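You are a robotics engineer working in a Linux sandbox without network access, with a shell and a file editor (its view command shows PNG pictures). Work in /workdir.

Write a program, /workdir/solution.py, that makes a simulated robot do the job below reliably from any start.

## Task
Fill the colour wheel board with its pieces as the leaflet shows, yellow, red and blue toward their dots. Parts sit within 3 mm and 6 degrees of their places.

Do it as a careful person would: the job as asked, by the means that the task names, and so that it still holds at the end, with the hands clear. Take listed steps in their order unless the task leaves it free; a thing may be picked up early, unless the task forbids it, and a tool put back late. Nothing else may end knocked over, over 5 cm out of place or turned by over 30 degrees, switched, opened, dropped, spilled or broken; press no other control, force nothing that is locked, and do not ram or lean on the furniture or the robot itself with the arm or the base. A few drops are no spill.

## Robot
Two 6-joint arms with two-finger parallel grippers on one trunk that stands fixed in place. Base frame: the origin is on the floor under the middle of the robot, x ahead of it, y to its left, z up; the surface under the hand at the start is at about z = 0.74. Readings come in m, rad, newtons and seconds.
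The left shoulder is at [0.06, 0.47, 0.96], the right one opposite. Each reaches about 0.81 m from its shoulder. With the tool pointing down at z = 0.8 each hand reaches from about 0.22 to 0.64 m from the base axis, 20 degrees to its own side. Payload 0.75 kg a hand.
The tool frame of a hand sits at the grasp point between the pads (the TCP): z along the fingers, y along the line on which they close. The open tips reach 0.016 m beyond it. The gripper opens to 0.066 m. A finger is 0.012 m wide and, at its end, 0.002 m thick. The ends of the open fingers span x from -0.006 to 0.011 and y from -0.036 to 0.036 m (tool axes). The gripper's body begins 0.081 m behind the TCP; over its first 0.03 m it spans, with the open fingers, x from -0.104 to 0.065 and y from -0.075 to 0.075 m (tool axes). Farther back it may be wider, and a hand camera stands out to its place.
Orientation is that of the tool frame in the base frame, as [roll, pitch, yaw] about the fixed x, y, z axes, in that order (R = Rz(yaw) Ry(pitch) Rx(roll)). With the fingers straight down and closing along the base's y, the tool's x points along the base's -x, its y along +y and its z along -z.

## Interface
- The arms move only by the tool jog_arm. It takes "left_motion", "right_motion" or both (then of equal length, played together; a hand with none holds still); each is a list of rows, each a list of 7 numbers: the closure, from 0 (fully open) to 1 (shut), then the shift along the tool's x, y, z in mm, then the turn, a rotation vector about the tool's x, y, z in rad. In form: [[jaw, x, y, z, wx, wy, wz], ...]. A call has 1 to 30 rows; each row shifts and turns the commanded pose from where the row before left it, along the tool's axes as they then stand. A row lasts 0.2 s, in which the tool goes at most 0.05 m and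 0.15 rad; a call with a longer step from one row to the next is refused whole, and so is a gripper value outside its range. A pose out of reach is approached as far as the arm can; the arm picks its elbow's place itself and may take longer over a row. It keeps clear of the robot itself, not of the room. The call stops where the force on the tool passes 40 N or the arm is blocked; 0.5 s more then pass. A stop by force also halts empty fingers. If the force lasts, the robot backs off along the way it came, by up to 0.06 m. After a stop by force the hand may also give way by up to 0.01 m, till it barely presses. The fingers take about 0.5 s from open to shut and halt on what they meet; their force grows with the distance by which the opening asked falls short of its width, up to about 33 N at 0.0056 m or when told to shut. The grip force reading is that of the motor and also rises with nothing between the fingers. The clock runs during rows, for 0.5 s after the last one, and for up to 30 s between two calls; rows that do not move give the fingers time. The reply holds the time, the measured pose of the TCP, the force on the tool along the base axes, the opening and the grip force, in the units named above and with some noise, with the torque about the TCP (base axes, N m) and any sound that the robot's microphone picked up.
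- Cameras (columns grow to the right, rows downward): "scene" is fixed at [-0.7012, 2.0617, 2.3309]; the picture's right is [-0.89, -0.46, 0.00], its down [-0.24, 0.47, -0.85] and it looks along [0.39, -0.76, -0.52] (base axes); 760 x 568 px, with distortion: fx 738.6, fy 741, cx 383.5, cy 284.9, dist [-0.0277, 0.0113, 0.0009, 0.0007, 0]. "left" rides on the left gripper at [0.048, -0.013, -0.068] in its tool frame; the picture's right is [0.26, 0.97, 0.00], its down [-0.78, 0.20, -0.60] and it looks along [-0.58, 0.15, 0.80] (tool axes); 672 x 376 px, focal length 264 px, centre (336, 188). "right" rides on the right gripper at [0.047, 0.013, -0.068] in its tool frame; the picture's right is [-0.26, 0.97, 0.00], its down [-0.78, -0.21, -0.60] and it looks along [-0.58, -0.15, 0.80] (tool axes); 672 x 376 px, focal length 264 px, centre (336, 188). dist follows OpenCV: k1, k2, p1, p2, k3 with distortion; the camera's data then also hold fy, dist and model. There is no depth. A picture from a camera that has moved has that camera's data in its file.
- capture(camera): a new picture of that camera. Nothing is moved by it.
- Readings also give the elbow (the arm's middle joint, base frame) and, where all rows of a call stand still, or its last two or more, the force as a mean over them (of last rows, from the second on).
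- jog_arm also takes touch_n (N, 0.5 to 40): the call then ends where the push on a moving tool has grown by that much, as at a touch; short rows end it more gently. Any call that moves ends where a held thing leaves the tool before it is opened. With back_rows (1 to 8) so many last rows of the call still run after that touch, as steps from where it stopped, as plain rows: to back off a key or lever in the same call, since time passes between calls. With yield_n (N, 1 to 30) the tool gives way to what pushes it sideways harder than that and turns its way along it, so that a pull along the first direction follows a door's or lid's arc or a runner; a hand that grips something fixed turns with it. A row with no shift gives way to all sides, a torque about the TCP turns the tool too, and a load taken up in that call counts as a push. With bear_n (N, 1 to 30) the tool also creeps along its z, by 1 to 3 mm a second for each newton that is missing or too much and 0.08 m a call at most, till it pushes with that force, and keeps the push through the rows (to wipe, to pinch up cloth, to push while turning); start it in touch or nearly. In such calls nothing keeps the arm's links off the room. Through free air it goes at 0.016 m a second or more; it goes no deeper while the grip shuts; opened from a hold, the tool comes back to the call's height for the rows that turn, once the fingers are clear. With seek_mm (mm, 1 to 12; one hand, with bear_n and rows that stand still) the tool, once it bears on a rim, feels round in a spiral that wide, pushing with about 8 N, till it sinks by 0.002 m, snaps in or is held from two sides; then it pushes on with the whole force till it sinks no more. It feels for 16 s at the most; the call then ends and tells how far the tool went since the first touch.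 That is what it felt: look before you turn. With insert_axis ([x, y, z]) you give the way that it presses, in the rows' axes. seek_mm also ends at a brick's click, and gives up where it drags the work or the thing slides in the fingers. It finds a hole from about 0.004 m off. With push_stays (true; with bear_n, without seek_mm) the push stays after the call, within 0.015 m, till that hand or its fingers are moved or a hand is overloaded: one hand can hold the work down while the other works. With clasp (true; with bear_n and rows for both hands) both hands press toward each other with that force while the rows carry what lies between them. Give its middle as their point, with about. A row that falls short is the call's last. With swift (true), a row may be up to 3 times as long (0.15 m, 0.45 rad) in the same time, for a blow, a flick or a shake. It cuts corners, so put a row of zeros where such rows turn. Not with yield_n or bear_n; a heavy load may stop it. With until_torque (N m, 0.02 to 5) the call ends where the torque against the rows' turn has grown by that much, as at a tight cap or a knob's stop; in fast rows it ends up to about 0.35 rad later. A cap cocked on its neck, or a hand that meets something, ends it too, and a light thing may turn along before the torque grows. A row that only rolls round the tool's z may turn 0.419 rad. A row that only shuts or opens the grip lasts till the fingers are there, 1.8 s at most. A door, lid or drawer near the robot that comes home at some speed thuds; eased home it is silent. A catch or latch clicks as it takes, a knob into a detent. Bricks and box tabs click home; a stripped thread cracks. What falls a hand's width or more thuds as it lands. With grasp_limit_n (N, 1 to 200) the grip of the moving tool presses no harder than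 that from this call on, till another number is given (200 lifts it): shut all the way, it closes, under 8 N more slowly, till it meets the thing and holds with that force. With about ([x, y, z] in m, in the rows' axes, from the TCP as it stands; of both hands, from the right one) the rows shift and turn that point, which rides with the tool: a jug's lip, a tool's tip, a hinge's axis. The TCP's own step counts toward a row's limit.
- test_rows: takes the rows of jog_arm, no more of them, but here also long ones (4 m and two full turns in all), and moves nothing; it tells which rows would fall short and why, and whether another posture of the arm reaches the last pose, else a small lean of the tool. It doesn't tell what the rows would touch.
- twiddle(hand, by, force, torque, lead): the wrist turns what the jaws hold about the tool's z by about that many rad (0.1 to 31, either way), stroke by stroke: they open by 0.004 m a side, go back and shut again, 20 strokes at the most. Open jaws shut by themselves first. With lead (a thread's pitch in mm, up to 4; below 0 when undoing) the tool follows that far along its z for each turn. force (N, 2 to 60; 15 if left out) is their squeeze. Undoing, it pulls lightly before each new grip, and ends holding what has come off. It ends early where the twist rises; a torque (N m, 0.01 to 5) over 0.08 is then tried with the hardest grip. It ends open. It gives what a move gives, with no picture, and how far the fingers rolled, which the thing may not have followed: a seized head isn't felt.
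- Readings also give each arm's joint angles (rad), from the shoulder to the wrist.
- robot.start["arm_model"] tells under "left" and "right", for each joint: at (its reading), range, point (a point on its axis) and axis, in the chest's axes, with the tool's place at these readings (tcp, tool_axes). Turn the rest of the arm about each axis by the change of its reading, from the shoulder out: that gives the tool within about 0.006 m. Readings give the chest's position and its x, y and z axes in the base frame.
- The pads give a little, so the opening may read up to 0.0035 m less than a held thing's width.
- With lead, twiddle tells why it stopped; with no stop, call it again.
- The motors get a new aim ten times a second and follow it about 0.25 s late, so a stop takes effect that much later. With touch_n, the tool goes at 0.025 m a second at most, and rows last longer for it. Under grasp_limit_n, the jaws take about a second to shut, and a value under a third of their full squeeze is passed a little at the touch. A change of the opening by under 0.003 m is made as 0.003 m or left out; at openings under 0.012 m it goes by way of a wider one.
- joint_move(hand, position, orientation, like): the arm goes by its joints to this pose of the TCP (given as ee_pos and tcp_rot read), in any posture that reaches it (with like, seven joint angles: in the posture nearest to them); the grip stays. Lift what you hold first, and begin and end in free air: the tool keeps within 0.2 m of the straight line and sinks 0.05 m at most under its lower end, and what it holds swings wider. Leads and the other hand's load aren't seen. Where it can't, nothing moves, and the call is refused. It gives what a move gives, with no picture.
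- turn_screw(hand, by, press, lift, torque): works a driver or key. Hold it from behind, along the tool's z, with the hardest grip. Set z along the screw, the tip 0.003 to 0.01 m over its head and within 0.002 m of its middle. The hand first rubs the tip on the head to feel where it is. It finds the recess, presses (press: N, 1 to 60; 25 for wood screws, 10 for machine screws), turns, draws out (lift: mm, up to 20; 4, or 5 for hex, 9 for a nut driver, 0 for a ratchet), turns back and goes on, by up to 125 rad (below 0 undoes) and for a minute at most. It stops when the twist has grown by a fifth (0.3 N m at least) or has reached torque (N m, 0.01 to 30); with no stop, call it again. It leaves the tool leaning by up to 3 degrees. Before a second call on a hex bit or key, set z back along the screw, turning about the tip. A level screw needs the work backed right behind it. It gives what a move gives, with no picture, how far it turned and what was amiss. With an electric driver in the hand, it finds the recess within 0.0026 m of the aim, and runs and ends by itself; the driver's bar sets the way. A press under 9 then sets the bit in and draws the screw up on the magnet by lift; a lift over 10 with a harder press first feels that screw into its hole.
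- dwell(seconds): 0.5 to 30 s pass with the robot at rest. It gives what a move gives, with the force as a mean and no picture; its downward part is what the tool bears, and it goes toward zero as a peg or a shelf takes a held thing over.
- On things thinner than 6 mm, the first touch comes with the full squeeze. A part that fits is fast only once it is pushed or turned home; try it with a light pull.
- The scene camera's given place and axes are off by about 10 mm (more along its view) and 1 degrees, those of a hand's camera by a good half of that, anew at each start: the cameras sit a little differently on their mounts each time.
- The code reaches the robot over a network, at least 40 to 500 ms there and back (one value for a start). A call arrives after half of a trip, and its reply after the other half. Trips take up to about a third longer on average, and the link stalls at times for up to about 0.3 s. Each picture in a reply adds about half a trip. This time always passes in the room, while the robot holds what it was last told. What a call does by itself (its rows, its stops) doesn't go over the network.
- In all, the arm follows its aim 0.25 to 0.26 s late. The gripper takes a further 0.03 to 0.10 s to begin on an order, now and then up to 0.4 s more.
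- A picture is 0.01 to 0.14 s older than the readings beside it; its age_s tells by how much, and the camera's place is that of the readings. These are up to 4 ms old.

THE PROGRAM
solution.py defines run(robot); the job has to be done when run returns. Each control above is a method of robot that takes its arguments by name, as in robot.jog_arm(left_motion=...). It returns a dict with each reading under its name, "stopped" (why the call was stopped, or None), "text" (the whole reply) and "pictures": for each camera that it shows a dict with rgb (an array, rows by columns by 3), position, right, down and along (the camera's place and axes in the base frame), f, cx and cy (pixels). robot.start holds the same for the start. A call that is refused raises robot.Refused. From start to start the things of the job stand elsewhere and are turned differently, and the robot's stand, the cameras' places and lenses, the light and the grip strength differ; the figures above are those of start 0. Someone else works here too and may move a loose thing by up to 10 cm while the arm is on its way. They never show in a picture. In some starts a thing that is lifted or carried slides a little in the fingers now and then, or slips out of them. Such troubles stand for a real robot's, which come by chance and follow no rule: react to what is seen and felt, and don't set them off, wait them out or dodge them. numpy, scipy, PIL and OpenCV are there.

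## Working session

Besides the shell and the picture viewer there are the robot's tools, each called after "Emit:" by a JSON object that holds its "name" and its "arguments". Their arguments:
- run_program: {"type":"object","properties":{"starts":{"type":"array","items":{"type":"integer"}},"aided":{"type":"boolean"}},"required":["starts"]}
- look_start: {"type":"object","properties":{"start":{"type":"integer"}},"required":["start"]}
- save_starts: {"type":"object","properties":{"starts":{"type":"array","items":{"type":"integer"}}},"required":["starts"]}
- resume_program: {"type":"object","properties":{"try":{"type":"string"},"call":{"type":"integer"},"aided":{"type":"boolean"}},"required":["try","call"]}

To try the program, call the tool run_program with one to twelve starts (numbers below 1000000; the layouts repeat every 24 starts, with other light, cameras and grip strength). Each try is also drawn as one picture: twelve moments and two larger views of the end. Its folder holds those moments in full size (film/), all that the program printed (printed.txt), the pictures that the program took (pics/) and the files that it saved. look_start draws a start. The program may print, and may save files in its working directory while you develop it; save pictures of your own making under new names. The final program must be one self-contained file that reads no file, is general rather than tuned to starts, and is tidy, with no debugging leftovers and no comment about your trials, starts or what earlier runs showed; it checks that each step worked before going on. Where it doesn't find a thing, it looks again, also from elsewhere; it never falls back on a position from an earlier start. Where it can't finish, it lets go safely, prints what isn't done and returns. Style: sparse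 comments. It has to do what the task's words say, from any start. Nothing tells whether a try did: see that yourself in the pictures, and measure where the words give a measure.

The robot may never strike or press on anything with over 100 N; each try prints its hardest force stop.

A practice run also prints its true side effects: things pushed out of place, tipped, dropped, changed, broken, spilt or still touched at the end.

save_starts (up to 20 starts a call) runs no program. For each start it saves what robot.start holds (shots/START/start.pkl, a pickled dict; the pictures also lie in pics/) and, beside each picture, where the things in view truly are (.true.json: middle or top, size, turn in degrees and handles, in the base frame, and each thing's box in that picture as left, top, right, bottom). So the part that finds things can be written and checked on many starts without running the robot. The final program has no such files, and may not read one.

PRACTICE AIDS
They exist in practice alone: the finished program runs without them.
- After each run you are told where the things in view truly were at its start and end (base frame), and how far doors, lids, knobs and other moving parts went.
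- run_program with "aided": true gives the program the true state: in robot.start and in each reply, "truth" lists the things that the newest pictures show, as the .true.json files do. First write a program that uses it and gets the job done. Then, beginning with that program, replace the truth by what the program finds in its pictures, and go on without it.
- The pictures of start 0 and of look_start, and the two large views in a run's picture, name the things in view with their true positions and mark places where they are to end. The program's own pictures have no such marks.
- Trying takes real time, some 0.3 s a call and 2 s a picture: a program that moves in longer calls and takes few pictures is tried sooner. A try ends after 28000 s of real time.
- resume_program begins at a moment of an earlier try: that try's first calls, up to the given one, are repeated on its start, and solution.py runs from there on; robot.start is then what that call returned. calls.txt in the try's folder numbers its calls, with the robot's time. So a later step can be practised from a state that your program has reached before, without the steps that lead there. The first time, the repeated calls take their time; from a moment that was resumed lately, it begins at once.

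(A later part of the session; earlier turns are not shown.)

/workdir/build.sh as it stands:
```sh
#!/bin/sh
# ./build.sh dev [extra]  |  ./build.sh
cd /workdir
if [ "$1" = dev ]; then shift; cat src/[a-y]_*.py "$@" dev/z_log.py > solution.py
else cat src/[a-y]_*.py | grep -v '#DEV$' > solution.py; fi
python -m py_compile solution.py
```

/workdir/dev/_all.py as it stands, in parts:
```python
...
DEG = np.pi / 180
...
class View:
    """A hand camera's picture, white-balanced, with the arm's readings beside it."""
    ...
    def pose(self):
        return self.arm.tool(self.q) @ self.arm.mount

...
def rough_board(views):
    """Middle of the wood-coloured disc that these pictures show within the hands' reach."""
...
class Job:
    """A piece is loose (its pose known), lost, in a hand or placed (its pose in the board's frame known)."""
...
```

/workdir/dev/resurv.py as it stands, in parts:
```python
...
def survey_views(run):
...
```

```bash
cd /workdir/dev && export OMP_NUM_THREADS=1; cat > r2.py <<'E'
from resurv import *
_vi = View.__init__
for run,gain in (('030_start5250',1.25),('030_start5250',1.5),('029_start3382',1.5),('029_start2172',1.5),('020_start240',1.5)):
    def vi(s, p, a): _vi(s, dict(p, rgb=np.clip(np.float32(p['rgb']) * gain, 0, 255)), a)
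    View.__init__ = vi
    job,views=survey_views(run); wide=job.views+[v for a in job.arms for v in [v for v in views if v.arm is a][3:]]
    print(run,gain,rough_board(job.views)[:2]*1e3,rough_board(wide)[:2]*1e3)
E
python r2.py; cd ..; ./build.sh dev
```

```text
030_start5250 1.25 [628. -44.] [512. -80.]
030_start5250 1.5 [628. -88.] [312.  52.]
029_start3382 1.5 [616. 124.] [412.  48.]
029_start2172 1.5 [464.  32.] [476.  40.]
020_start240 1.5 [368. -20.] [440. -80.]
```

```bash
cd /workdir && cat > dev/x_scramble.py <<'E'


_survey = Job.survey
def _scrambled(self):
    _survey(self)
    T = {n: REC.truth.get(' '.join(n)) for n in self.loose}
    print('survey named', len(self.loose), 'wrong', [n for n, t in T.items() if t and norm(self.loose[n].pose[:2, 3] - t['centre'][:2]) > .03],
          'unsure', [(n[0], round(float(abs(t)), 2)) for n, t in self.tints.items() if abs(t) < .5])
    names = [(c, 'segment') for c in ('amber', 'yellow', 'lime')]
    if all(n in self.loose for n in names):
        k = 1 + int(REC.time * 10) % 2
        old = [(self.loose[n], self.paints[n]) for n in names]
        for i, n in enumerate(names):
            self.loose[n], self.paints[n] = old[(i + k) % 3]
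            self.tints[n] = .04 * np.exp(1j * (64 + 3 * i) * DEG)
Job.survey = _scrambled
E
./build.sh dev dev/x_scramble.py && rm -rf src_v8 && cp -r src src_v8 && echo ok
```

```text
ok
```

Emit:
{"name": "run_program", "arguments": {"starts": [5250,2172,6052,6023,6024,6017,6073,6016], "aided": true}}

```text
start 5250: the program ran to its end; ended at 1200 s after 637 calls; force stops 0; side effects: none; picture: runs/039_start5250/film.png
truly, at the start (base frame, m): yellow segment middle [0.516, 0.413, 0.752], turned -47.0 degrees; amber segment middle [0.37, 0.078, 0.753], turned 38.0 degrees; orange segment middle [0.679, 0.423, 0.752], turned -169.0 degrees; vermilion segment middle [0.457, -0.149, 0.753], turned 87.0 degrees; red segment middle [0.591, -0.355, 0.752], turned 99.0 degrees; magenta segment middle [0.363, -0.267, 0.753], turned -100.0 degrees; violet segment middle [0.663, -0.327, 0.752], turned 105.0 degrees; indigo segment middle [0.446, 0.294, 0.753], turned -62.0 degrees; blue segment middle [0.376, -0.186, 0.752], turned 170.0 degrees; turquoise segment middle [0.34, 0.186, 0.753], turned 40.0 degrees; green segment middle [0.465, -0.462, 0.752], turned -52.0 degrees; lime segment middle [0.339, -0.05, 0.753], turned -156.0 degrees; yellow kite middle [0.467, 0.19, 0.752], turned 65.0 degrees; red kite middle [0.573, 0.152, 0.752], turned 127.0 degrees; blue kite middle [0.331, 0.284, 0.752], turned -104.0 degrees; orange triangle middle [0.588, -0.114, 0.752], turned 68.0 degrees
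truly, at the end (base frame, m): yellow segment middle [0.588, 0.0, 0.768], turned -91.0 degrees; amber segment middle [0.575, -0.047, 0.769], turned -120.0 degrees; orange segment middle [0.542, -0.081, 0.768], turned -150.0 degrees; vermilion segment middle [0.495, -0.093, 0.769], turned 180.0 degrees; red segment middle [0.448, -0.08, 0.768], turned 150.0 degrees; magenta segment middle [0.414, -0.047, 0.769], turned 120.0 degrees; violet segment middle [0.402, 0.0, 0.768], turned 91.0 degrees; indigo segment middle [0.415, 0.046, 0.769], turned 60.0 degrees; blue segment middle [0.449, 0.08, 0.768], turned 30.0 degrees; turquoise segment middle [0.495, 0.093, 0.769], turned 0.0 degrees; green segment middle [0.542, 0.08, 0.768], turned -30.0 degrees; lime segment middle [0.576, 0.046, 0.769], turned -60.0 degrees; yellow kite middle [0.532, 0.0, 0.768], turned -90.0 degrees; red kite middle [0.477, -0.032, 0.768], turned 150.0 degrees; blue kite middle [0.477, 0.032, 0.768], turned 30.0 degrees; orange triangle middle [0.523, -0.047, 0.768], turned -150.0 degrees
survey named 18 wrong [] unsure [('yellow', 0.18)]
Green triangle: it is not where it was.
Amber segment: from afar it seemed yellow.
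Lime segment: from afar it seemed yellow.
Violet segment: it does not sit in the fingers as it did.
All 18 pieces lie in their places.
calls 638 sim 1200.4 real 1863 cpu 109 MB 546

start 2172: the program ran to its end; ended at 1022 s after 565 calls; force stops 0; side effects: none; picture: runs/039_start2172/film.png
truly, at the start (base frame, m): yellow segment middle [0.696, 0.373, 0.752], turned -93.0 degrees; amber segment middle [0.35, 0.295, 0.753], turned -106.0 degrees; orange segment middle [0.421, 0.232, 0.752], turned -109.0 degrees; vermilion segment middle [0.449, -0.383, 0.753], turned -72.0 degrees; red segment middle [0.369, -0.301, 0.752], turned 88.0 degrees; magenta segment middle [0.353, -0.056, 0.753], turned -82.0 degrees; violet segment middle [0.481, -0.466, 0.752], turned -2.0 degrees; indigo segment middle [0.354, 0.494, 0.753], turned 98.0 degrees; blue segment middle [0.428, -0.108, 0.752], turned -2.0 degrees; turquoise segment middle [0.368, 0.398, 0.753], turned -92.0 degrees; green segment middle [0.679, -0.419, 0.752], turned 52.0 degrees; lime segment middle [0.439, 0.445, 0.753], turned -10.0 degrees; yellow kite middle [0.433, 0.322, 0.752], turned 1.0 degrees; red kite middle [0.526, 0.404, 0.752], turned -103.0 degrees; blue kite middle [0.57, 0.252, 0.752], turned -139.0 degrees; orange triangle middle [0.531, -0.307, 0.752], turned 2.0 degrees
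truly, at the end (base frame, m): yellow segment middle [0.588, 0.05, 0.768], turned -90.0 degrees; amber segment middle [0.575, 0.003, 0.769], turned -120.0 degrees; orange segment middle [0.541, -0.031, 0.768], turned -150.0 degrees; vermilion segment middle [0.495, -0.043, 0.769], turned -180.0 degrees; red segment middle [0.448, -0.03, 0.768], turned 150.0 degrees; magenta segment middle [0.414, 0.003, 0.769], turned 120.0 degrees; violet segment middle [0.402, 0.05, 0.768], turned 90.0 degrees; indigo segment middle [0.415, 0.096, 0.769], turned 60.0 degrees; blue segment middle [0.448, 0.13, 0.768], turned 30.0 degrees; turquoise segment middle [0.495, 0.143, 0.769], turned 0.0 degrees; green segment middle [0.542, 0.13, 0.768], turned -30.0 degrees; lime segment middle [0.575, 0.096, 0.769], turned -60.0 degrees; yellow kite middle [0.531, 0.049, 0.768], turned -90.0 degrees; red kite middle [0.477, 0.019, 0.768], turned 151.0 degrees; blue kite middle [0.478, 0.081, 0.768], turned 30.0 degrees; orange triangle middle [0.522, 0.003, 0.768], turned -150.0 degrees
survey named 18 wrong [] unsure [('lime', 0.38)]
Amber segment: from afar it seemed yellow.
Lime segment: from afar it seemed yellow.
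All 18 pieces lie in their places.
calls 566 sim 1021.7 real 1716 cpu 101 MB 376

start 6052: the program ran to its end; ended at 1128 s after 570 calls; force stops 0; side effects: none; picture: runs/039_start6052/film.png
truly, at the start (base frame, m): yellow segment middle [0.445, 0.428, 0.752], turned 4.0 degrees; amber segment middle [0.369, 0.461, 0.753], turned -174.0 degrees; orange segment middle [0.355, 0.103, 0.752], turned 143.0 degrees; vermilion segment middle [0.319, -0.249, 0.753], turned -22.0 degrees; red segment middle [0.376, -0.159, 0.752], turned 62.0 degrees; magenta segment middle [0.479, -0.164, 0.753], turned 17.0 degrees; violet segment middle [0.339, -0.341, 0.752], turned 138.0 degrees; indigo segment middle [0.423, 0.345, 0.753], turned 154.0 degrees; blue segment middle [0.349, -0.072, 0.752], turned 153.0 degrees; turquoise segment middle [0.368, 0.258, 0.753], turned -45.0 degrees; green segment middle [0.565, -0.09, 0.752], turned 149.0 degrees; lime segment middle [0.518, 0.466, 0.753], turned 112.0 degrees; yellow kite middle [0.58, 0.357, 0.752], turned 93.0 degrees; red kite middle [0.611, 0.49, 0.752], turned 141.0 degrees; blue kite middle [0.497, 0.246, 0.752], turned 102.0 degrees; orange triangle middle [0.488, -0.24, 0.752], turned 174.0 degrees
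truly, at the end (base frame, m): yellow segment middle [0.588, 0.05, 0.768], turned -90.0 degrees; amber segment middle [0.575, 0.003, 0.769], turned -120.0 degrees; orange segment middle [0.542, -0.03, 0.768], turned -150.0 degrees; vermilion segment middle [0.495, -0.043, 0.769], turned 180.0 degrees; red segment middle [0.448, -0.031, 0.768], turned 150.0 degrees; magenta segment middle [0.414, 0.003, 0.769], turned 120.0 degrees; violet segment middle [0.402, 0.05, 0.768], turned 90.0 degrees; indigo segment middle [0.415, 0.097, 0.769], turned 60.0 degrees; blue segment middle [0.448, 0.131, 0.768], turned 30.0 degrees; turquoise segment middle [0.495, 0.143, 0.769], turned 0.0 degrees; green segment middle [0.542, 0.13, 0.768], turned -30.0 degrees; lime segment middle [0.576, 0.096, 0.769], turned -60.0 degrees; yellow kite middle [0.532, 0.05, 0.768], turned -90.0 degrees; red kite middle [0.477, 0.018, 0.768], turned 150.0 degrees; blue kite middle [0.477, 0.082, 0.768], turned 30.0 degrees; orange triangle middle [0.522, 0.003, 0.768], turned -150.0 degrees
survey named 18 wrong [] unsure [('yellow', 0.14), ('yellow', 0.07), ('amber', 0.04)]
Amber segment: from afar it seemed yellow.
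Lime segment: from afar it seemed yellow.
Violet segment: it is not where it was.
All 18 pieces lie in their places.
calls 571 sim 1127.7 real 1851 cpu 90 MB 345

start 6023: the program ran to its end; ended at 1003 s after 602 calls; force stops 0; side effects: none; picture: runs/039_start6023/film.png
truly, at the start (base frame, m): yellow segment middle [0.361, 0.023, 0.752], turned -38.0 degrees; amber segment middle [0.36, 0.098, 0.753], turned 98.0 degrees; orange segment middle [0.304, 0.324, 0.752], turned 85.0 degrees; vermilion segment middle [0.526, -0.373, 0.753], turned 171.0 degrees; red segment middle [0.288, -0.214, 0.752], turned 101.0 degrees; magenta segment middle [0.395, -0.373, 0.753], turned 83.0 degrees; violet segment middle [0.333, -0.557, 0.752], turned -174.0 degrees; indigo segment middle [0.699, 0.196, 0.753], turned 34.0 degrees; blue segment middle [0.287, -0.297, 0.752], turned -177.0 degrees; turquoise segment middle [0.41, 0.196, 0.753], turned -5.0 degrees; green segment middle [0.383, -0.24, 0.752], turned -161.0 degrees; lime segment middle [0.302, 0.249, 0.753], turned 130.0 degrees; yellow kite middle [0.5, 0.172, 0.752], turned 50.0 degrees; red kite middle [0.493, 0.303, 0.752], turned 3.0 degrees; blue kite middle [0.29, -0.084, 0.752], turned -65.0 degrees; orange triangle middle [0.519, -0.505, 0.752], turned 123.0 degrees
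truly, at the end (base frame, m): yellow segment middle [0.538, -0.1, 0.768], turned -90.0 degrees; amber segment middle [0.526, -0.146, 0.769], turned -120.0 degrees; orange segment middle [0.492, -0.18, 0.768], turned -150.0 degrees; vermilion segment middle [0.445, -0.193, 0.769], turned -180.0 degrees; red segment middle [0.398, -0.18, 0.768], turned 150.0 degrees; magenta segment middle [0.365, -0.147, 0.769], turned 120.0 degrees; violet segment middle [0.352, -0.1, 0.768], turned 90.0 degrees; indigo segment middle [0.364, -0.054, 0.769], turned 60.0 degrees; blue segment middle [0.398, -0.02, 0.768], turned 30.0 degrees; turquoise segment middle [0.445, -0.007, 0.769], turned 0.0 degrees; green segment middle [0.492, -0.02, 0.768], turned -30.0 degrees; lime segment middle [0.525, -0.054, 0.769], turned -60.0 degrees; yellow kite middle [0.482, -0.1, 0.768], turned -90.0 degrees; red kite middle [0.427, -0.132, 0.768], turned 150.0 degrees; blue kite middle [0.427, -0.068, 0.768], turned 29.0 degrees; orange triangle middle [0.472, -0.147, 0.768], turned -150.0 degrees
survey named 17 wrong [] unsure [('violet', 0.01)]
Green triangle: it is not where it was.
Amber segment: from afar it seemed yellow.
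Lime segment: from afar it seemed yellow.
All 18 pieces lie in their places.
calls 603 sim 1002.9 real 1736 cpu 114 MB 373

start 6024: the program ran to its end; ended at 1249 s after 748 calls; force stops 0; side effects: none; picture: runs/039_start6024/film.png
truly, at the start (base frame, m): yellow segment middle [0.341, 0.282, 0.752], turned 23.0 degrees; amber segment middle [0.291, 0.178, 0.753], turned 89.0 degrees; orange segment middle [0.425, 0.08, 0.752], turned 87.0 degrees; vermilion segment middle [0.315, -0.532, 0.753], turned 128.0 degrees; red segment middle [0.633, -0.384, 0.752], turned 105.0 degrees; magenta segment middle [0.339, -0.263, 0.753], turned -25.0 degrees; violet segment middle [0.28, -0.434, 0.752], turned 145.0 degrees; indigo segment middle [0.316, 0.343, 0.753], turned 170.0 degrees; blue segment middle [0.428, -0.258, 0.752], turned -168.0 degrees; turquoise segment middle [0.413, 0.196, 0.753], turned -111.0 degrees; green segment middle [0.461, -0.567, 0.752], turned -51.0 degrees; lime segment middle [0.331, 0.029, 0.753], turned 31.0 degrees; yellow kite middle [0.519, 0.2, 0.752], turned -87.0 degrees; red kite middle [0.476, 0.3, 0.752], turned 103.0 degrees; blue kite middle [0.506, 0.057, 0.752], turned -137.0 degrees; orange triangle middle [0.519, -0.424, 0.752], turned 4.0 degrees
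truly, at the end (base frame, m): yellow segment middle [0.538, -0.1, 0.768], turned -90.0 degrees; amber segment middle [0.526, -0.146, 0.769], turned -120.0 degrees; orange segment middle [0.492, -0.18, 0.768], turned -150.0 degrees; vermilion segment middle [0.445, -0.193, 0.769], turned -180.0 degrees; violet segment middle [0.352, -0.1, 0.768], turned 90.0 degrees; indigo segment middle [0.365, -0.053, 0.769], turned 60.0 degrees; blue segment middle [0.399, -0.019, 0.768], turned 30.0 degrees; turquoise segment middle [0.445, -0.007, 0.769], turned 0.0 degrees; green segment middle [0.491, -0.019, 0.768], turned -30.0 degrees; lime segment middle [0.525, -0.053, 0.769], turned -60.0 degrees; yellow kite middle [0.481, -0.1, 0.768], turned -90.0 degrees; red kite middle [0.427, -0.131, 0.768], turned 149.0 degrees; blue kite middle [0.426, -0.069, 0.768], turned 30.0 degrees; orange triangle middle [0.472, -0.147, 0.768], turned -150.0 degrees; violet triangle middle [0.39, -0.1, 0.768], turned 90.0 degrees; green triangle middle [0.472, -0.053, 0.768], turned -30.0 degrees
survey named 18 wrong [] unsure []
Orange triangle: it does not lie as it should in its pocket.
Green triangle: it does not lie as it should in its pocket.
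Blue kite: it does not lie as it should in its pocket.
Red kite: it does not lie as it should in its pocket.
Yellow kite: it does not lie as it should in its pocket.
Amber segment: from afar it seemed yellow.
Lime segment: from afar it seemed yellow.
All 18 pieces lie in their places.
calls 749 sim 1248.8 real 1967 cpu 117 MB 357

start 6017: the program ran to its end; ended at 1150 s after 587 calls; force stops 0; side effects: none; picture: runs/039_start6017/film.png
truly, at the start (base frame, m): yellow segment middle [0.372, 0.272, 0.752], turned -62.0 degrees; amber segment middle [0.285, 0.294, 0.753], turned 47.0 degrees; orange segment middle [0.379, 0.461, 0.752], turned 155.0 degrees; vermilion segment middle [0.286, -0.13, 0.753], turned 94.0 degrees; red segment middle [0.558, -0.385, 0.752], turned 92.0 degrees; magenta segment middle [0.336, -0.016, 0.753], turned 16.0 degrees; violet segment middle [0.332, -0.285, 0.752], turned -178.0 degrees; indigo segment middle [0.283, 0.129, 0.753], turned -97.0 degrees; blue segment middle [0.36, -0.132, 0.752], turned 79.0 degrees; turquoise segment middle [0.299, 0.49, 0.753], turned -113.0 degrees; green segment middle [0.312, -0.368, 0.752], turned -55.0 degrees; lime segment middle [0.507, 0.398, 0.753], turned -170.0 degrees; yellow kite middle [0.41, 0.37, 0.752], turned -61.0 degrees; red kite middle [0.556, 0.489, 0.752], turned -153.0 degrees; blue kite middle [0.519, 0.275, 0.752], turned -125.0 degrees; orange triangle middle [0.458, -0.275, 0.752], turned -14.0 degrees
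truly, at the end (base frame, m): yellow segment middle [0.538, 0.1, 0.768], turned -90.0 degrees; amber segment middle [0.525, 0.053, 0.769], turned -120.0 degrees; orange segment middle [0.491, 0.019, 0.768], turned -150.0 degrees; vermilion segment middle [0.445, 0.007, 0.769], turned 180.0 degrees; red segment middle [0.399, 0.019, 0.768], turned 150.0 degrees; magenta segment middle [0.365, 0.053, 0.769], turned 120.0 degrees; violet segment middle [0.352, 0.1, 0.768], turned 90.0 degrees; indigo segment middle [0.365, 0.146, 0.769], turned 60.0 degrees; blue segment middle [0.398, 0.18, 0.768], turned 30.0 degrees; turquoise segment middle [0.445, 0.193, 0.769], turned 0.0 degrees; green segment middle [0.492, 0.18, 0.768], turned -30.0 degrees; lime segment middle [0.526, 0.146, 0.769], turned -60.0 degrees; yellow kite middle [0.482, 0.1, 0.768], turned -89.0 degrees; red kite middle [0.428, 0.068, 0.768], turned 149.0 degrees; blue kite middle [0.426, 0.132, 0.768], turned 30.0 degrees; orange triangle middle [0.472, 0.053, 0.768], turned -150.0 degrees
survey named 18 wrong [] unsure []
Blue kite: it is not where it was.
Blue kite: it is not where it was.
Amber segment: from afar it seemed yellow.
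Lime segment: from afar it seemed yellow.
Amber segment: it does not lie as it should in its pocket.
All 18 pieces lie in their places.
calls 588 sim 1150.0 real 1789 cpu 92 MB 334

start 6073: the program ran to its end; ended at 1071 s after 588 calls; force stops 0; side effects: none; picture: runs/039_start6073/film.png
truly, at the start (base frame, m): yellow segment middle [0.352, 0.153, 0.752], turned 129.0 degrees; amber segment middle [0.421, 0.165, 0.753], turned 97.0 degrees; orange segment middle [0.518, 0.168, 0.752], turned -55.0 degrees; vermilion segment middle [0.585, -0.169, 0.753], turned 150.0 degrees; red segment middle [0.725, -0.358, 0.752], turned 180.0 degrees; magenta segment middle [0.343, -0.258, 0.753], turned 51.0 degrees; violet segment middle [0.348, -0.373, 0.752], turned 114.0 degrees; indigo segment middle [0.591, 0.08, 0.753], turned 130.0 degrees; blue segment middle [0.446, -0.222, 0.752], turned 95.0 degrees; green segment middle [0.55, -0.254, 0.752], turned 177.0 degrees; lime segment middle [0.365, -0.162, 0.753], turned 153.0 degrees; yellow kite middle [0.358, 0.066, 0.752], turned -165.0 degrees; red kite middle [0.524, 0.362, 0.752], turned -63.0 degrees; blue kite middle [0.613, 0.236, 0.752], turned 1.0 degrees; orange triangle middle [0.503, -0.422, 0.752], turned -178.0 degrees; violet triangle middle [0.505, -0.361, 0.752], turned 1.0 degrees
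truly, at the end (base frame, m): amber segment middle [0.575, -0.097, 0.769], turned -120.0 degrees; orange segment middle [0.542, -0.13, 0.768], turned -150.0 degrees; vermilion segment middle [0.495, -0.143, 0.769], turned 180.0 degrees; red segment middle [0.449, -0.131, 0.768], turned 150.0 degrees; magenta segment middle [0.415, -0.097, 0.769], turned 120.0 degrees; violet segment middle [0.402, -0.05, 0.768], turned 90.0 degrees; indigo segment middle [0.414, -0.003, 0.769], turned 60.0 degrees; red kite middle [0.477, -0.081, 0.768], turned 149.0 degrees; orange triangle middle [0.522, -0.097, 0.768], turned -150.0 degrees; violet triangle middle [0.441, -0.049, 0.768], turned 89.0 degrees; back batten middle [0.44, 0.505, 0.744], turned -90.0 degrees; back batten middle [0.44, 0.451, 0.744], turned -90.0 degrees; stretched canvas middle [0.435, 0.62, 0.747], turned 0.0 degrees; teal mailer left inner wall middle [0.457, -0.645, 0.741], turned to 0.0 degrees (shut 90.0, open 0.0); teal mailer left wall top middle [0.457, -0.681, 0.741], turned to 0.0 degrees (shut 90.0, open 0.0); teal mailer left front ear middle [0.366, -0.729, 0.741], turned to -0.0 degrees (shut 90.0, open 0.0)
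truly, parts that move: teal mailer left inner wall turns from 90 (shut) to 0 (open) degrees: 0 at the start, 0 to 0 on the way, 0 at the end; teal mailer left wall top turns from 90 (shut) to 0 (open) degrees: 0 at the start, 0 to 0 on the way, 0 at the end; teal mailer left front ear turns from 90 (shut) to 0 (open) degrees: -0 at the start, -0 to -0 on the way, -0 at the end
survey named 18 wrong [] unsure []
Yellow segment: it is not where it was.
Amber segment: from afar it seemed yellow.
Lime segment: from afar it seemed yellow.
All 18 pieces lie in their places.
calls 589 sim 1070.5 real 1704 cpu 97 MB 380

start 6016: the program ran to its end; ended at 959 s after 569 calls; force stops 0; side effects: none; picture: runs/039_start6016/film.png
truly, at the start (base frame, m): yellow segment middle [0.589, 0.383, 0.752], turned -155.0 degrees; amber segment middle [0.344, 0.261, 0.753], turned -15.0 degrees; orange segment middle [0.362, 0.163, 0.752], turned 136.0 degrees; vermilion segment middle [0.463, -0.304, 0.753], turned -74.0 degrees; red segment middle [0.431, -0.41, 0.752], turned 30.0 degrees; magenta segment middle [0.364, -0.19, 0.753], turned -174.0 degrees; violet segment middle [0.646, -0.321, 0.752], turned 49.0 degrees; indigo segment middle [0.391, 0.494, 0.753], turned 112.0 degrees; blue segment middle [0.36, -0.302, 0.752], turned 88.0 degrees; turquoise segment middle [0.513, 0.49, 0.753], turned 2.0 degrees; green segment middle [0.572, -0.082, 0.752], turned 177.0 degrees; lime segment middle [0.439, 0.264, 0.753], turned -18.0 degrees; yellow kite middle [0.583, 0.245, 0.752], turned 7.0 degrees; red kite middle [0.391, 0.349, 0.752], turned -62.0 degrees; blue kite middle [0.339, 0.047, 0.752], turned -166.0 degrees; orange triangle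 middle [0.391, -0.068, 0.752], turned 8.0 degrees
truly, at the end (base frame, m): yellow segment middle [0.588, 0.05, 0.768], turned -90.0 degrees; amber segment middle [0.576, 0.003, 0.769], turned -120.0 degrees; orange segment middle [0.541, -0.031, 0.768], turned -150.0 degrees; vermilion segment middle [0.495, -0.043, 0.769], turned -180.0 degrees; red segment middle [0.448, -0.031, 0.768], turned 150.0 degrees; magenta segment middle [0.414, 0.003, 0.769], turned 120.0 degrees; violet segment middle [0.402, 0.05, 0.768], turned 90.0 degrees; indigo segment middle [0.415, 0.096, 0.769], turned 60.0 degrees; blue segment middle [0.448, 0.13, 0.768], turned 30.0 degrees; turquoise segment middle [0.495, 0.143, 0.769], turned 0.0 degrees; green segment middle [0.541, 0.131, 0.768], turned -30.0 degrees; lime segment middle [0.575, 0.097, 0.769], turned -60.0 degrees; yellow kite middle [0.531, 0.05, 0.768], turned -90.0 degrees; red kite middle [0.477, 0.018, 0.768], turned 150.0 degrees; blue kite middle [0.477, 0.082, 0.768], turned 31.0 degrees; orange triangle middle [0.523, 0.003, 0.768], turned -150.0 degrees
survey named 18 wrong [] unsure []
Amber segment: from afar it seemed yellow.
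Lime segment: from afar it seemed yellow.
All 18 pieces lie in their places.
calls 570 sim 959.1 real 1675 cpu 94 MB 346
```

```bash
cd /workdir && cat build.sh && ls src dev runs | head -150 && wc -l src/*
```

```text
#!/bin/sh
# ./build.sh dev [extra]  |  ./build.sh
cd /workdir
if [ "$1" = dev ]; then shift; cat src/[a-y]_*.py "$@" dev/z_log.py > solution.py
else cat src/[a-y]_*.py | grep -v '#DEV$' > solution.py; fi
python -m py_compile solution.py
dev:
_all.py
a1.py
a2.py
a3.py
a4.py
a5.py
b1.pkl
b1.py
b2.py
b3.py
b4.py
brd.py
c1.pkl
c1.py
cap.py
col.py
col1.py
col2.py
col3.py
coldump.py
cs.py
dev_aim.py
dump.py
en.py
end.py
f0.py
f1.py
fake.py
fault.py
final_v5.py
final_v7.py
fits_012_start0.pkl
fits_012_start22.pkl
fl.py
forces.py
fz.py
g1.pkl
g1.py
g2.py
g3.py
geo0.py
geo1.pkl
geo1.py
gl.py
gl2.py
gl3.py
h1.py
h10.py
h11.py
h12.py
h2.py
h3.py
h4.py
h5.py
h6.py
h7.py
h8.py
h9.py
hx.py
k1.py
k2.py
k3.py
k4.py
keys.py
kin.py
kind.py
leaf.py
lib.py
m1.py
mem.py
p0.py
p1.py
p2.pkl
p2.py
p3.py
p4.py
p5.py
p6.py
p7.py
post.py
r1.py
r2.py
r3.py
r4.py
resurv.py
rough.py
s1.py
s2.py
seq.py
sl.py
stand.py
sub.py
surv.py
sv.py
sv2.py
t1.py
t10.py
t10_011_start0.pkl
t10_011_start12.pkl
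t11.py
t12.py
t13.py
t14.py
t2.pkl
t2.py
t3.py
t4.py
t5.py
t6.py
t7.py
t8.py
t9.py
toy.py
trunk.py
trunk2.py
vis0.py
whole.py
x_land.py
x_main.py
x_pull.py
x_scramble.py
x_step.py
x_survey.py
x_sync.py
z_log.py

runs:
003_start5
004_start0
005_start0
006_start0
006_start24
007_start0
008_start0
008_start24
009_start0
010_start0
011_start0
011_start12
011_start17
011_start22
011_start3
011_start5
012_start0
012_start22
013_start0
013_start14
013_start18
013_start21
  124 src/a_geom.py
  510 src/b_vision.py
  218 src/c_arm.py
  190 src/d_scene.py
  121 src/e_plan.py
  599 src/f_job.py
 1762 total
```

```bash
cd /workdir && for d in runs/039_start*; do echo "== $d"; grep -B7 SETBACK $d/notes.txt | cut -c1-200; done | head -220
```

```text
== runs/039_start2172
269 level [1.6 0.1 0.7] [ 0.7 -0.1 -0.   0.3] [0.874, 1.139, -0.164, 0.927]
273 board 0.60/648 178.7 [ 0.   0.1 -0.6  0.  -0.1 -0.2]
273 seated 0.3399 0.7399 [-0.  -0.1 -0.1] 0.6903 [-1.5  2.  -4.7  0.4  2.3  0.8]
273 truth ([0.448, -0.03, 0.768], 150.0, 0)
273 plan ('yellow', 'segment') left [  3.1  31.  120. ] False
276 pick 0.71/97 1 True 0.6769 [ 0.9  0.1 -0.2  1.1  0.1 -1.1]
276 confirm ('yellow', 'segment') -18.24 1 -16.62 0.7118
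276 SETBACK ('amber', 'segment') from afar it seemed yellow
278 plan ('yellow', 'segment') left [  2.7  31.  160. ] False
281 pick 0.74/97 1 True 0.7416 [ 1.1  0.3 -1.2 -0.1  0.2 -0.5]
281 confirm ('yellow', 'segment') 24.98 0.6 23.68 0.4836
281 SETBACK ('lime', 'segment') from afar it seemed yellow
== runs/039_start5250
40 survey 18 0 11 [498.   -0.6] -0.2226
40 plan ('green', 'triangle') right [  3.2   0.  280. ] True
42 pick 0.00/112 1 True 0 [ 0. -0.  0.  0.  0. -0.]
42 SETBACK ('green', 'triangle') it is not where it was
--
287 level [ 0.  -0.2  0.9] [ 0.9  0.1  0.3 -0.2] [0.819, 1.233, -0.214, 0.973]
291 board 0.64/442 119.7 [-0.3 -0.2 -0.4  0.1  0.  -0. ]
291 seated 0.3675 0.7675 [ 0.  -0.1 -0. ] 0.8049 [-0.1  0.2 -0.5 -1.6 -1.5 -0.1]
291 truth ([0.448, -0.08, 0.768], 150.0, 0)
291 plan ('yellow', 'segment') left [  7.2   0.  190. ] True
294 pick 0.80/97 1 True 0.7127 [ 0.1  0.1 -0.5  0.7 -0.2 -0.3]
294 confirm ('yellow', 'segment') -18.84 0.84 -16.99 0.6333
294 SETBACK ('amber', 'segment') from afar it seemed yellow
296 plan ('yellow', 'segment') left [  5.3 -40.  330. ] False
298 pick 0.80/103 1 True 0.8007 [ 0.2  0.4 -0.9 -0.1  0.2 -0.5]
298 confirm ('yellow', 'segment') 27.02 1 26.18 0.8388
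298 SETBACK ('lime', 'segment') from afar it seemed yellow
--
378 held 0.65/76 0.6471 [ 0.6 -0.1  0.2 -0.  -0.5 -0.2] 11.6
378 confirm ('violet', 'segment') 0.8047 1 -2.356 4.978
378 board 0.61/52 31.78 [ 0.1 -0.2 -0.7  0.  -0.  -0. ]
382 above [-7.7  0.6 10.4] [ 13.6   0.3 -11.3   0.1] []
383 entry [-4.9  0.1  2. ] [  5.1   0.4 -10.6   0.1] []
384 slid [5.7 1.3 3.4] [ 6.   0.4 -8.6 -0.1] []
387 held 0.27/78 0.2688 [ 1.9  0.  -0.4 -0.  -0.2 -1.9] 11.6
387 SETBACK ('violet', 'segment') it does not sit in the fingers as it did
== runs/039_start6016
287 level [ 1.3  0.1 -0.3] [-0.4  0.2  0.4 -0. ] [0.868, 1.16, -0.236, 0.888]
291 board 0.62/695 197.3 [-0.2  0.3 -0.3  0.1  0.   0. ]
291 seated 0.2014 0.6014 [ 0.   0.  -0.2] 0.6825 [-1.   1.7 -4.  -0.6  1.4  0.7]
291 truth ([0.448, -0.031, 0.768], 150.0, 0)
291 plan ('yellow', 'segment') left [  2.9 -31.  320. ] False
294 pick 0.84/111 1 True 0.8397 [ 0.5  0.4 -0.8 -0.2 -0.1  0.2]
294 confirm ('yellow', 'segment') -19.29 1 -17.93 0.8741
294 SETBACK ('amber', 'segment') from afar it seemed yellow
295 plan ('yellow', 'segment') left [  2.9 -31.  320. ] False
297 pick 0.86/111 1 True 0.856 [ 0.8 -0.1 -0.6 -0.4 -0.2 -0. ]
297 confirm ('yellow', 'segment') 23.73 1 23.08 0.8948
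297 SETBACK ('lime', 'segment') from afar it seemed yellow
== runs/039_start6017
131 board 0.68/434 159 [-0.  -0.3 -0.3  0.  -0.  -0.1]
131 seated -0.0456 0.5947 [ 0.7  0.4 -0.4] 0.7403 [ 0.8  0.   3.   1.9 -0.4 -0. ]
134 board 0.65/604 211.3 [ 0.1 -0.2  0.1 -0.   0.2  0.1]
134 seated 0.3922 0.7922 [0.2 0.1 0.7] 0.8657 [-0.3 -0.6  2.4  0.4 -0.5  0.6]
134 truth ([0.472, 0.053, 0.768], -150.0, 0)
134 plan ('blue', 'kite') left [ 0.2  0.  90. ] False
136 pick 0.00/118 1 True 0 [-0. -0.  0.  0. -0. -0.]
136 SETBACK ('blue', 'kite') it is not where it was
140 search 0.64/103 0.6347 -141.3 [443.4 284.4 763.1] 67.46
140 plan ('blue', 'kite') left [  1.5 -18.  160. ] False
142 pick 0.26/135 1 True 0.1794 [-5.9  2.2  0.3 -7.2  9.6 -3.9]
142 SETBACK ('blue', 'kite') it is not where it was
--
267 level [2.5 0.9 0.8] [ 0.8 -0.   0.1 -0.1] [0.869, 1.153, -0.197, 0.826]
271 board 0.56/773 192.2 [ 0.5  0.2 -0.6  0.  -0.  -0.1]
271 seated 0.2641 0.6641 [-0.   0.1 -0.1] 0.6524 [ 0.3  0.2 -0.  -1.5 -1.3  0.9]
271 truth ([0.399, 0.019, 0.768], 150.0, 0)
271 plan ('yellow', 'segment') left [  0.5  10.  170. ] False
274 pick 0.79/97 1 True 0.7886 [ 0.5  1.   0.3  0.4 -0.1  0.2]
274 confirm ('yellow', 'segment') -19.03 0.56 -16.55 0.4763
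274 SETBACK ('amber', 'segment') from afar it seemed yellow
276 plan ('yellow', 'segment') left [  0.5 -10.  320. ] False
278 pick 0.79/112 1 True 0.795 [-0.8 -0.1 -1.8  0.3 -0.6  0.2]
278 confirm ('yellow', 'segment') 17.17 1 16.78 0.8346
278 SETBACK ('lime', 'segment') from afar it seemed yellow
--
528 seated -0.2567 0.4331 [ 0.  -2.  -0.4] 0.7898 [  3.1  -1.2   4.8   1.  -16.9  -2.8]
530 board 0.58/503 150 [ 0.3 -0.2 -0.3  0.1  0.   0.1]
530 seated 0.03244 0.4652 [ 2.   0.3 -0.1] 0.5327 [ 1.8 -0.4  1.9  5.9  8.1  1.2]
532 board 0.66/388 152.6 [ 0.4 -0.  -0.7  0.   0.  -0.1]
532 seated -0.08967 0.3958 [ 2.6 -1.6  0.5] 0.5854 [  1.9   0.    6.8   2.2 -14.   -2.6]
534 board 0.57/1315 320 [ 0.2 -0.1 -0.  -0.   0.2 -0.3]
534 seated -0.07449 0.4164 [-0.1 -0.1  0.1] 0.5909 [  3.   -1.    5.3  -1.  -15.8  -3.1]
534 SETBACK ('amber', 'segment') it does not lie as it should in its pocket
== runs/039_start6023
40 survey 17 1 11 [ 449.9 -103.1] -0.5432
40 plan ('green', 'triangle') right [  0.6  10.  140. ] False
42 pick 0.00/113 1 True 0 [ 0.  0.  0.  0. -0.  0.]
42 SETBACK ('green', 'triangle') it is not where it was
--
271 level [ 1.  -1.  -0.8] [-0.7  0.3 -0.1  0.1] [0.582, 1.682, 0.026, 0.879]
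275 board 0.62/828 254.8 [-0.1  0.   0.3  0.1 -0.   0.1]
275 seated 0.2962 0.6962 [-0.  -0.3 -0.1] 0.8238 [-0.9 -0.4 -2.5  1.  -0.7  0.3]
275 truth ([0.398, -0.18, 0.768], 150.0, 0)
275 plan ('yellow', 'segment') left [2.5 0.  0. ] True
278 pick 0.75/113 1 True 0.7455 [0.3 0.5 0.3 0.3 0.5 0.3]
278 confirm ('yellow', 'segment') -17.35 1 -15.92 0.7806
278 SETBACK ('amber', 'segment') from afar it seemed yellow
280 plan ('yellow', 'segment') left [  2.5   0.  100. ] True
282 pick 0.83/97 1 True 0.8251 [ 0.4  1.  -0.5 -0.4 -0.4 -0.9]
282 confirm ('yellow', 'segment') 17.68 1 17.28 0.8647
282 SETBACK ('lime', 'segment') from afar it seemed yellow
== runs/039_start6024
452 level [ 1.2 -0.1  0.6] [ 0.5  0.   0.4 -0.1] [0.561, 1.729, -0.006, 0.812]
456 board 0.73/199 114.6 [ 0.2  0.1 -0.2  0.  -0.1  0. ]
456 seated 0.4168 0.8168 [0.1 0.  0. ] 0.7478 [ 0.2  0.1 -0.7 -0.9  1.2 -0.1]
456 truth ([0.399, -0.181, 0.768], 150.0, 0)
456 plan ('yellow', 'segment') left [  2.5   0.  220. ] True
459 pick 0.80/95 1 True 0.7988 [ 0.1  0.6 -1.1 -0.4 -0.1  0.1]
459 confirm ('yellow', 'segment') -16.36 1 -15.05 0.8342
459 SETBACK ('amber', 'segment') from afar it seemed yellow
461 plan ('yellow', 'segment') right [  0.5  10.  190. ] False
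464 pick 0.92/97 1 True 0.9224 [-0.1 -0.5 -0.  -0.  -0.1  0.2]
464 confirm ('yellow', 'segment') 34.02 0.56 32.27 0.5531
464 SETBACK ('lime', 'segment') from afar it seemed yellow
== runs/039_start6052
271 level [ 0.5  0.1 -1.4] [-1.3 -0.1 -0.3 -0. ] [0.935, 1.008, -0.012, 1.046]
275 board 0.62/645 173.6 [ 0.2 -0.4 -0.3 -0.1  0.  -0.1]
275 seated 0.283 0.683 [0.2 0.  0.1] 0.5447 [-0.1  0.2 -0.5 -2.2  1.   1.8]
275 truth ([0.448, -0.031, 0.768], 150.0, 0)
275 plan ('yellow', 'segment') left [  2.7 -31.  330. ] False
278 pick 0.83/112 1 True 0.8302 [-0.6 -0.2 -0.7  0.   0.3 -0.1]
278 confirm ('yellow', 'segment') -17.73 1 -16.42 0.8652
278 SETBACK ('amber', 'segment') from afar it seemed yellow
279 plan ('yellow', 'segment') left [  3.1 -31.  310. ] False
282 pick 0.82/112 1 True 0.8204 [ 1.2 -1.3 -1.7 -0.5 -0.4 -0.7]
282 confirm ('yellow', 'segment') 26.32 1 25.52 0.8586
282 SETBACK ('lime', 'segment') from afar it seemed yellow
--
339 slid [-0.5  0.2  0.9] [ 3.4  0.  -8.3 -0. ] []
340 level [0.2 0.1 1.1] [ 1.1 -0.  -0.2  0.1] [0.923, 1.008, 0.004, 1.039]
344 board 0.64/475 123.4 [-0.1  0.  -0.5 -0.1  0.   0.1]
344 seated 0.2137 0.6137 [ 0.2 -0.6 -0.2] 0.6914 [ 1.9 -3.6 -7.3  0.3  0.1 -0.2]
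344 truth ([0.542, 0.13, 0.768], -30.0, 0)
344 plan ('violet', 'segment') right [  1.1 -18.  240. ] False
347 pick 0.00/93 1 True 0 [-0.  0.  0.  0. -0. -0.]
347 SETBACK ('violet', 'segment') it is not where it was
== runs/039_start6073
260 slid [-0.9 -0.4  1.4] [ 3.8  0.4 -8.2  0.2] []
261 level [-0.1  0.1 -0.1] [-0.2 -0.3  0.3  0.2] [0.699, 1.539, -0.569, 0.792]
265 board 0.73/548 158.9 [-0.8 -0.2  0.5  0.  -0.2  0.1]
265 seated 0.3792 0.7792 [ 0.  -0.   0.4] 0.854 [-0.   0.5 -0.2 -1.7 -1.3  0.7]
265 truth ([0.449, -0.131, 0.768], 150.0, 0)
265 plan ('yellow', 'segment') left [4.6 0.  0. ] True
268 pick 0.04/97 1 True 0.01904 [-1.6  6.6  1.6  0.  -0.   2.4]
268 SETBACK ('yellow', 'segment') it is not where it was
272 recount ('yellow', 'segment') [404.9 101.5] 0.4305
272 plan ('yellow', 'segment') left [ 4.6  0.  90. ] True
274 pick 0.84/96 1 True 0.843 [ 1.1  0.4 -0.5 -0.6  0.1 -0.4]
274 confirm ('yellow', 'segment') -17.27 1 -16.82 1.843
274 SETBACK ('amber', 'segment') from afar it seemed yellow
276 plan ('yellow', 'segment') right [  2.7 -25.   30. ] False
279 pick 0.85/105 1 True 0.8459 [ 0.3  0.4 -1.8  0.2 -0.1  0.2]
279 confirm ('yellow', 'segment') 19.66 1 19.18 0.8853
279 SETBACK ('lime', 'segment') from afar it seemed yellow
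```

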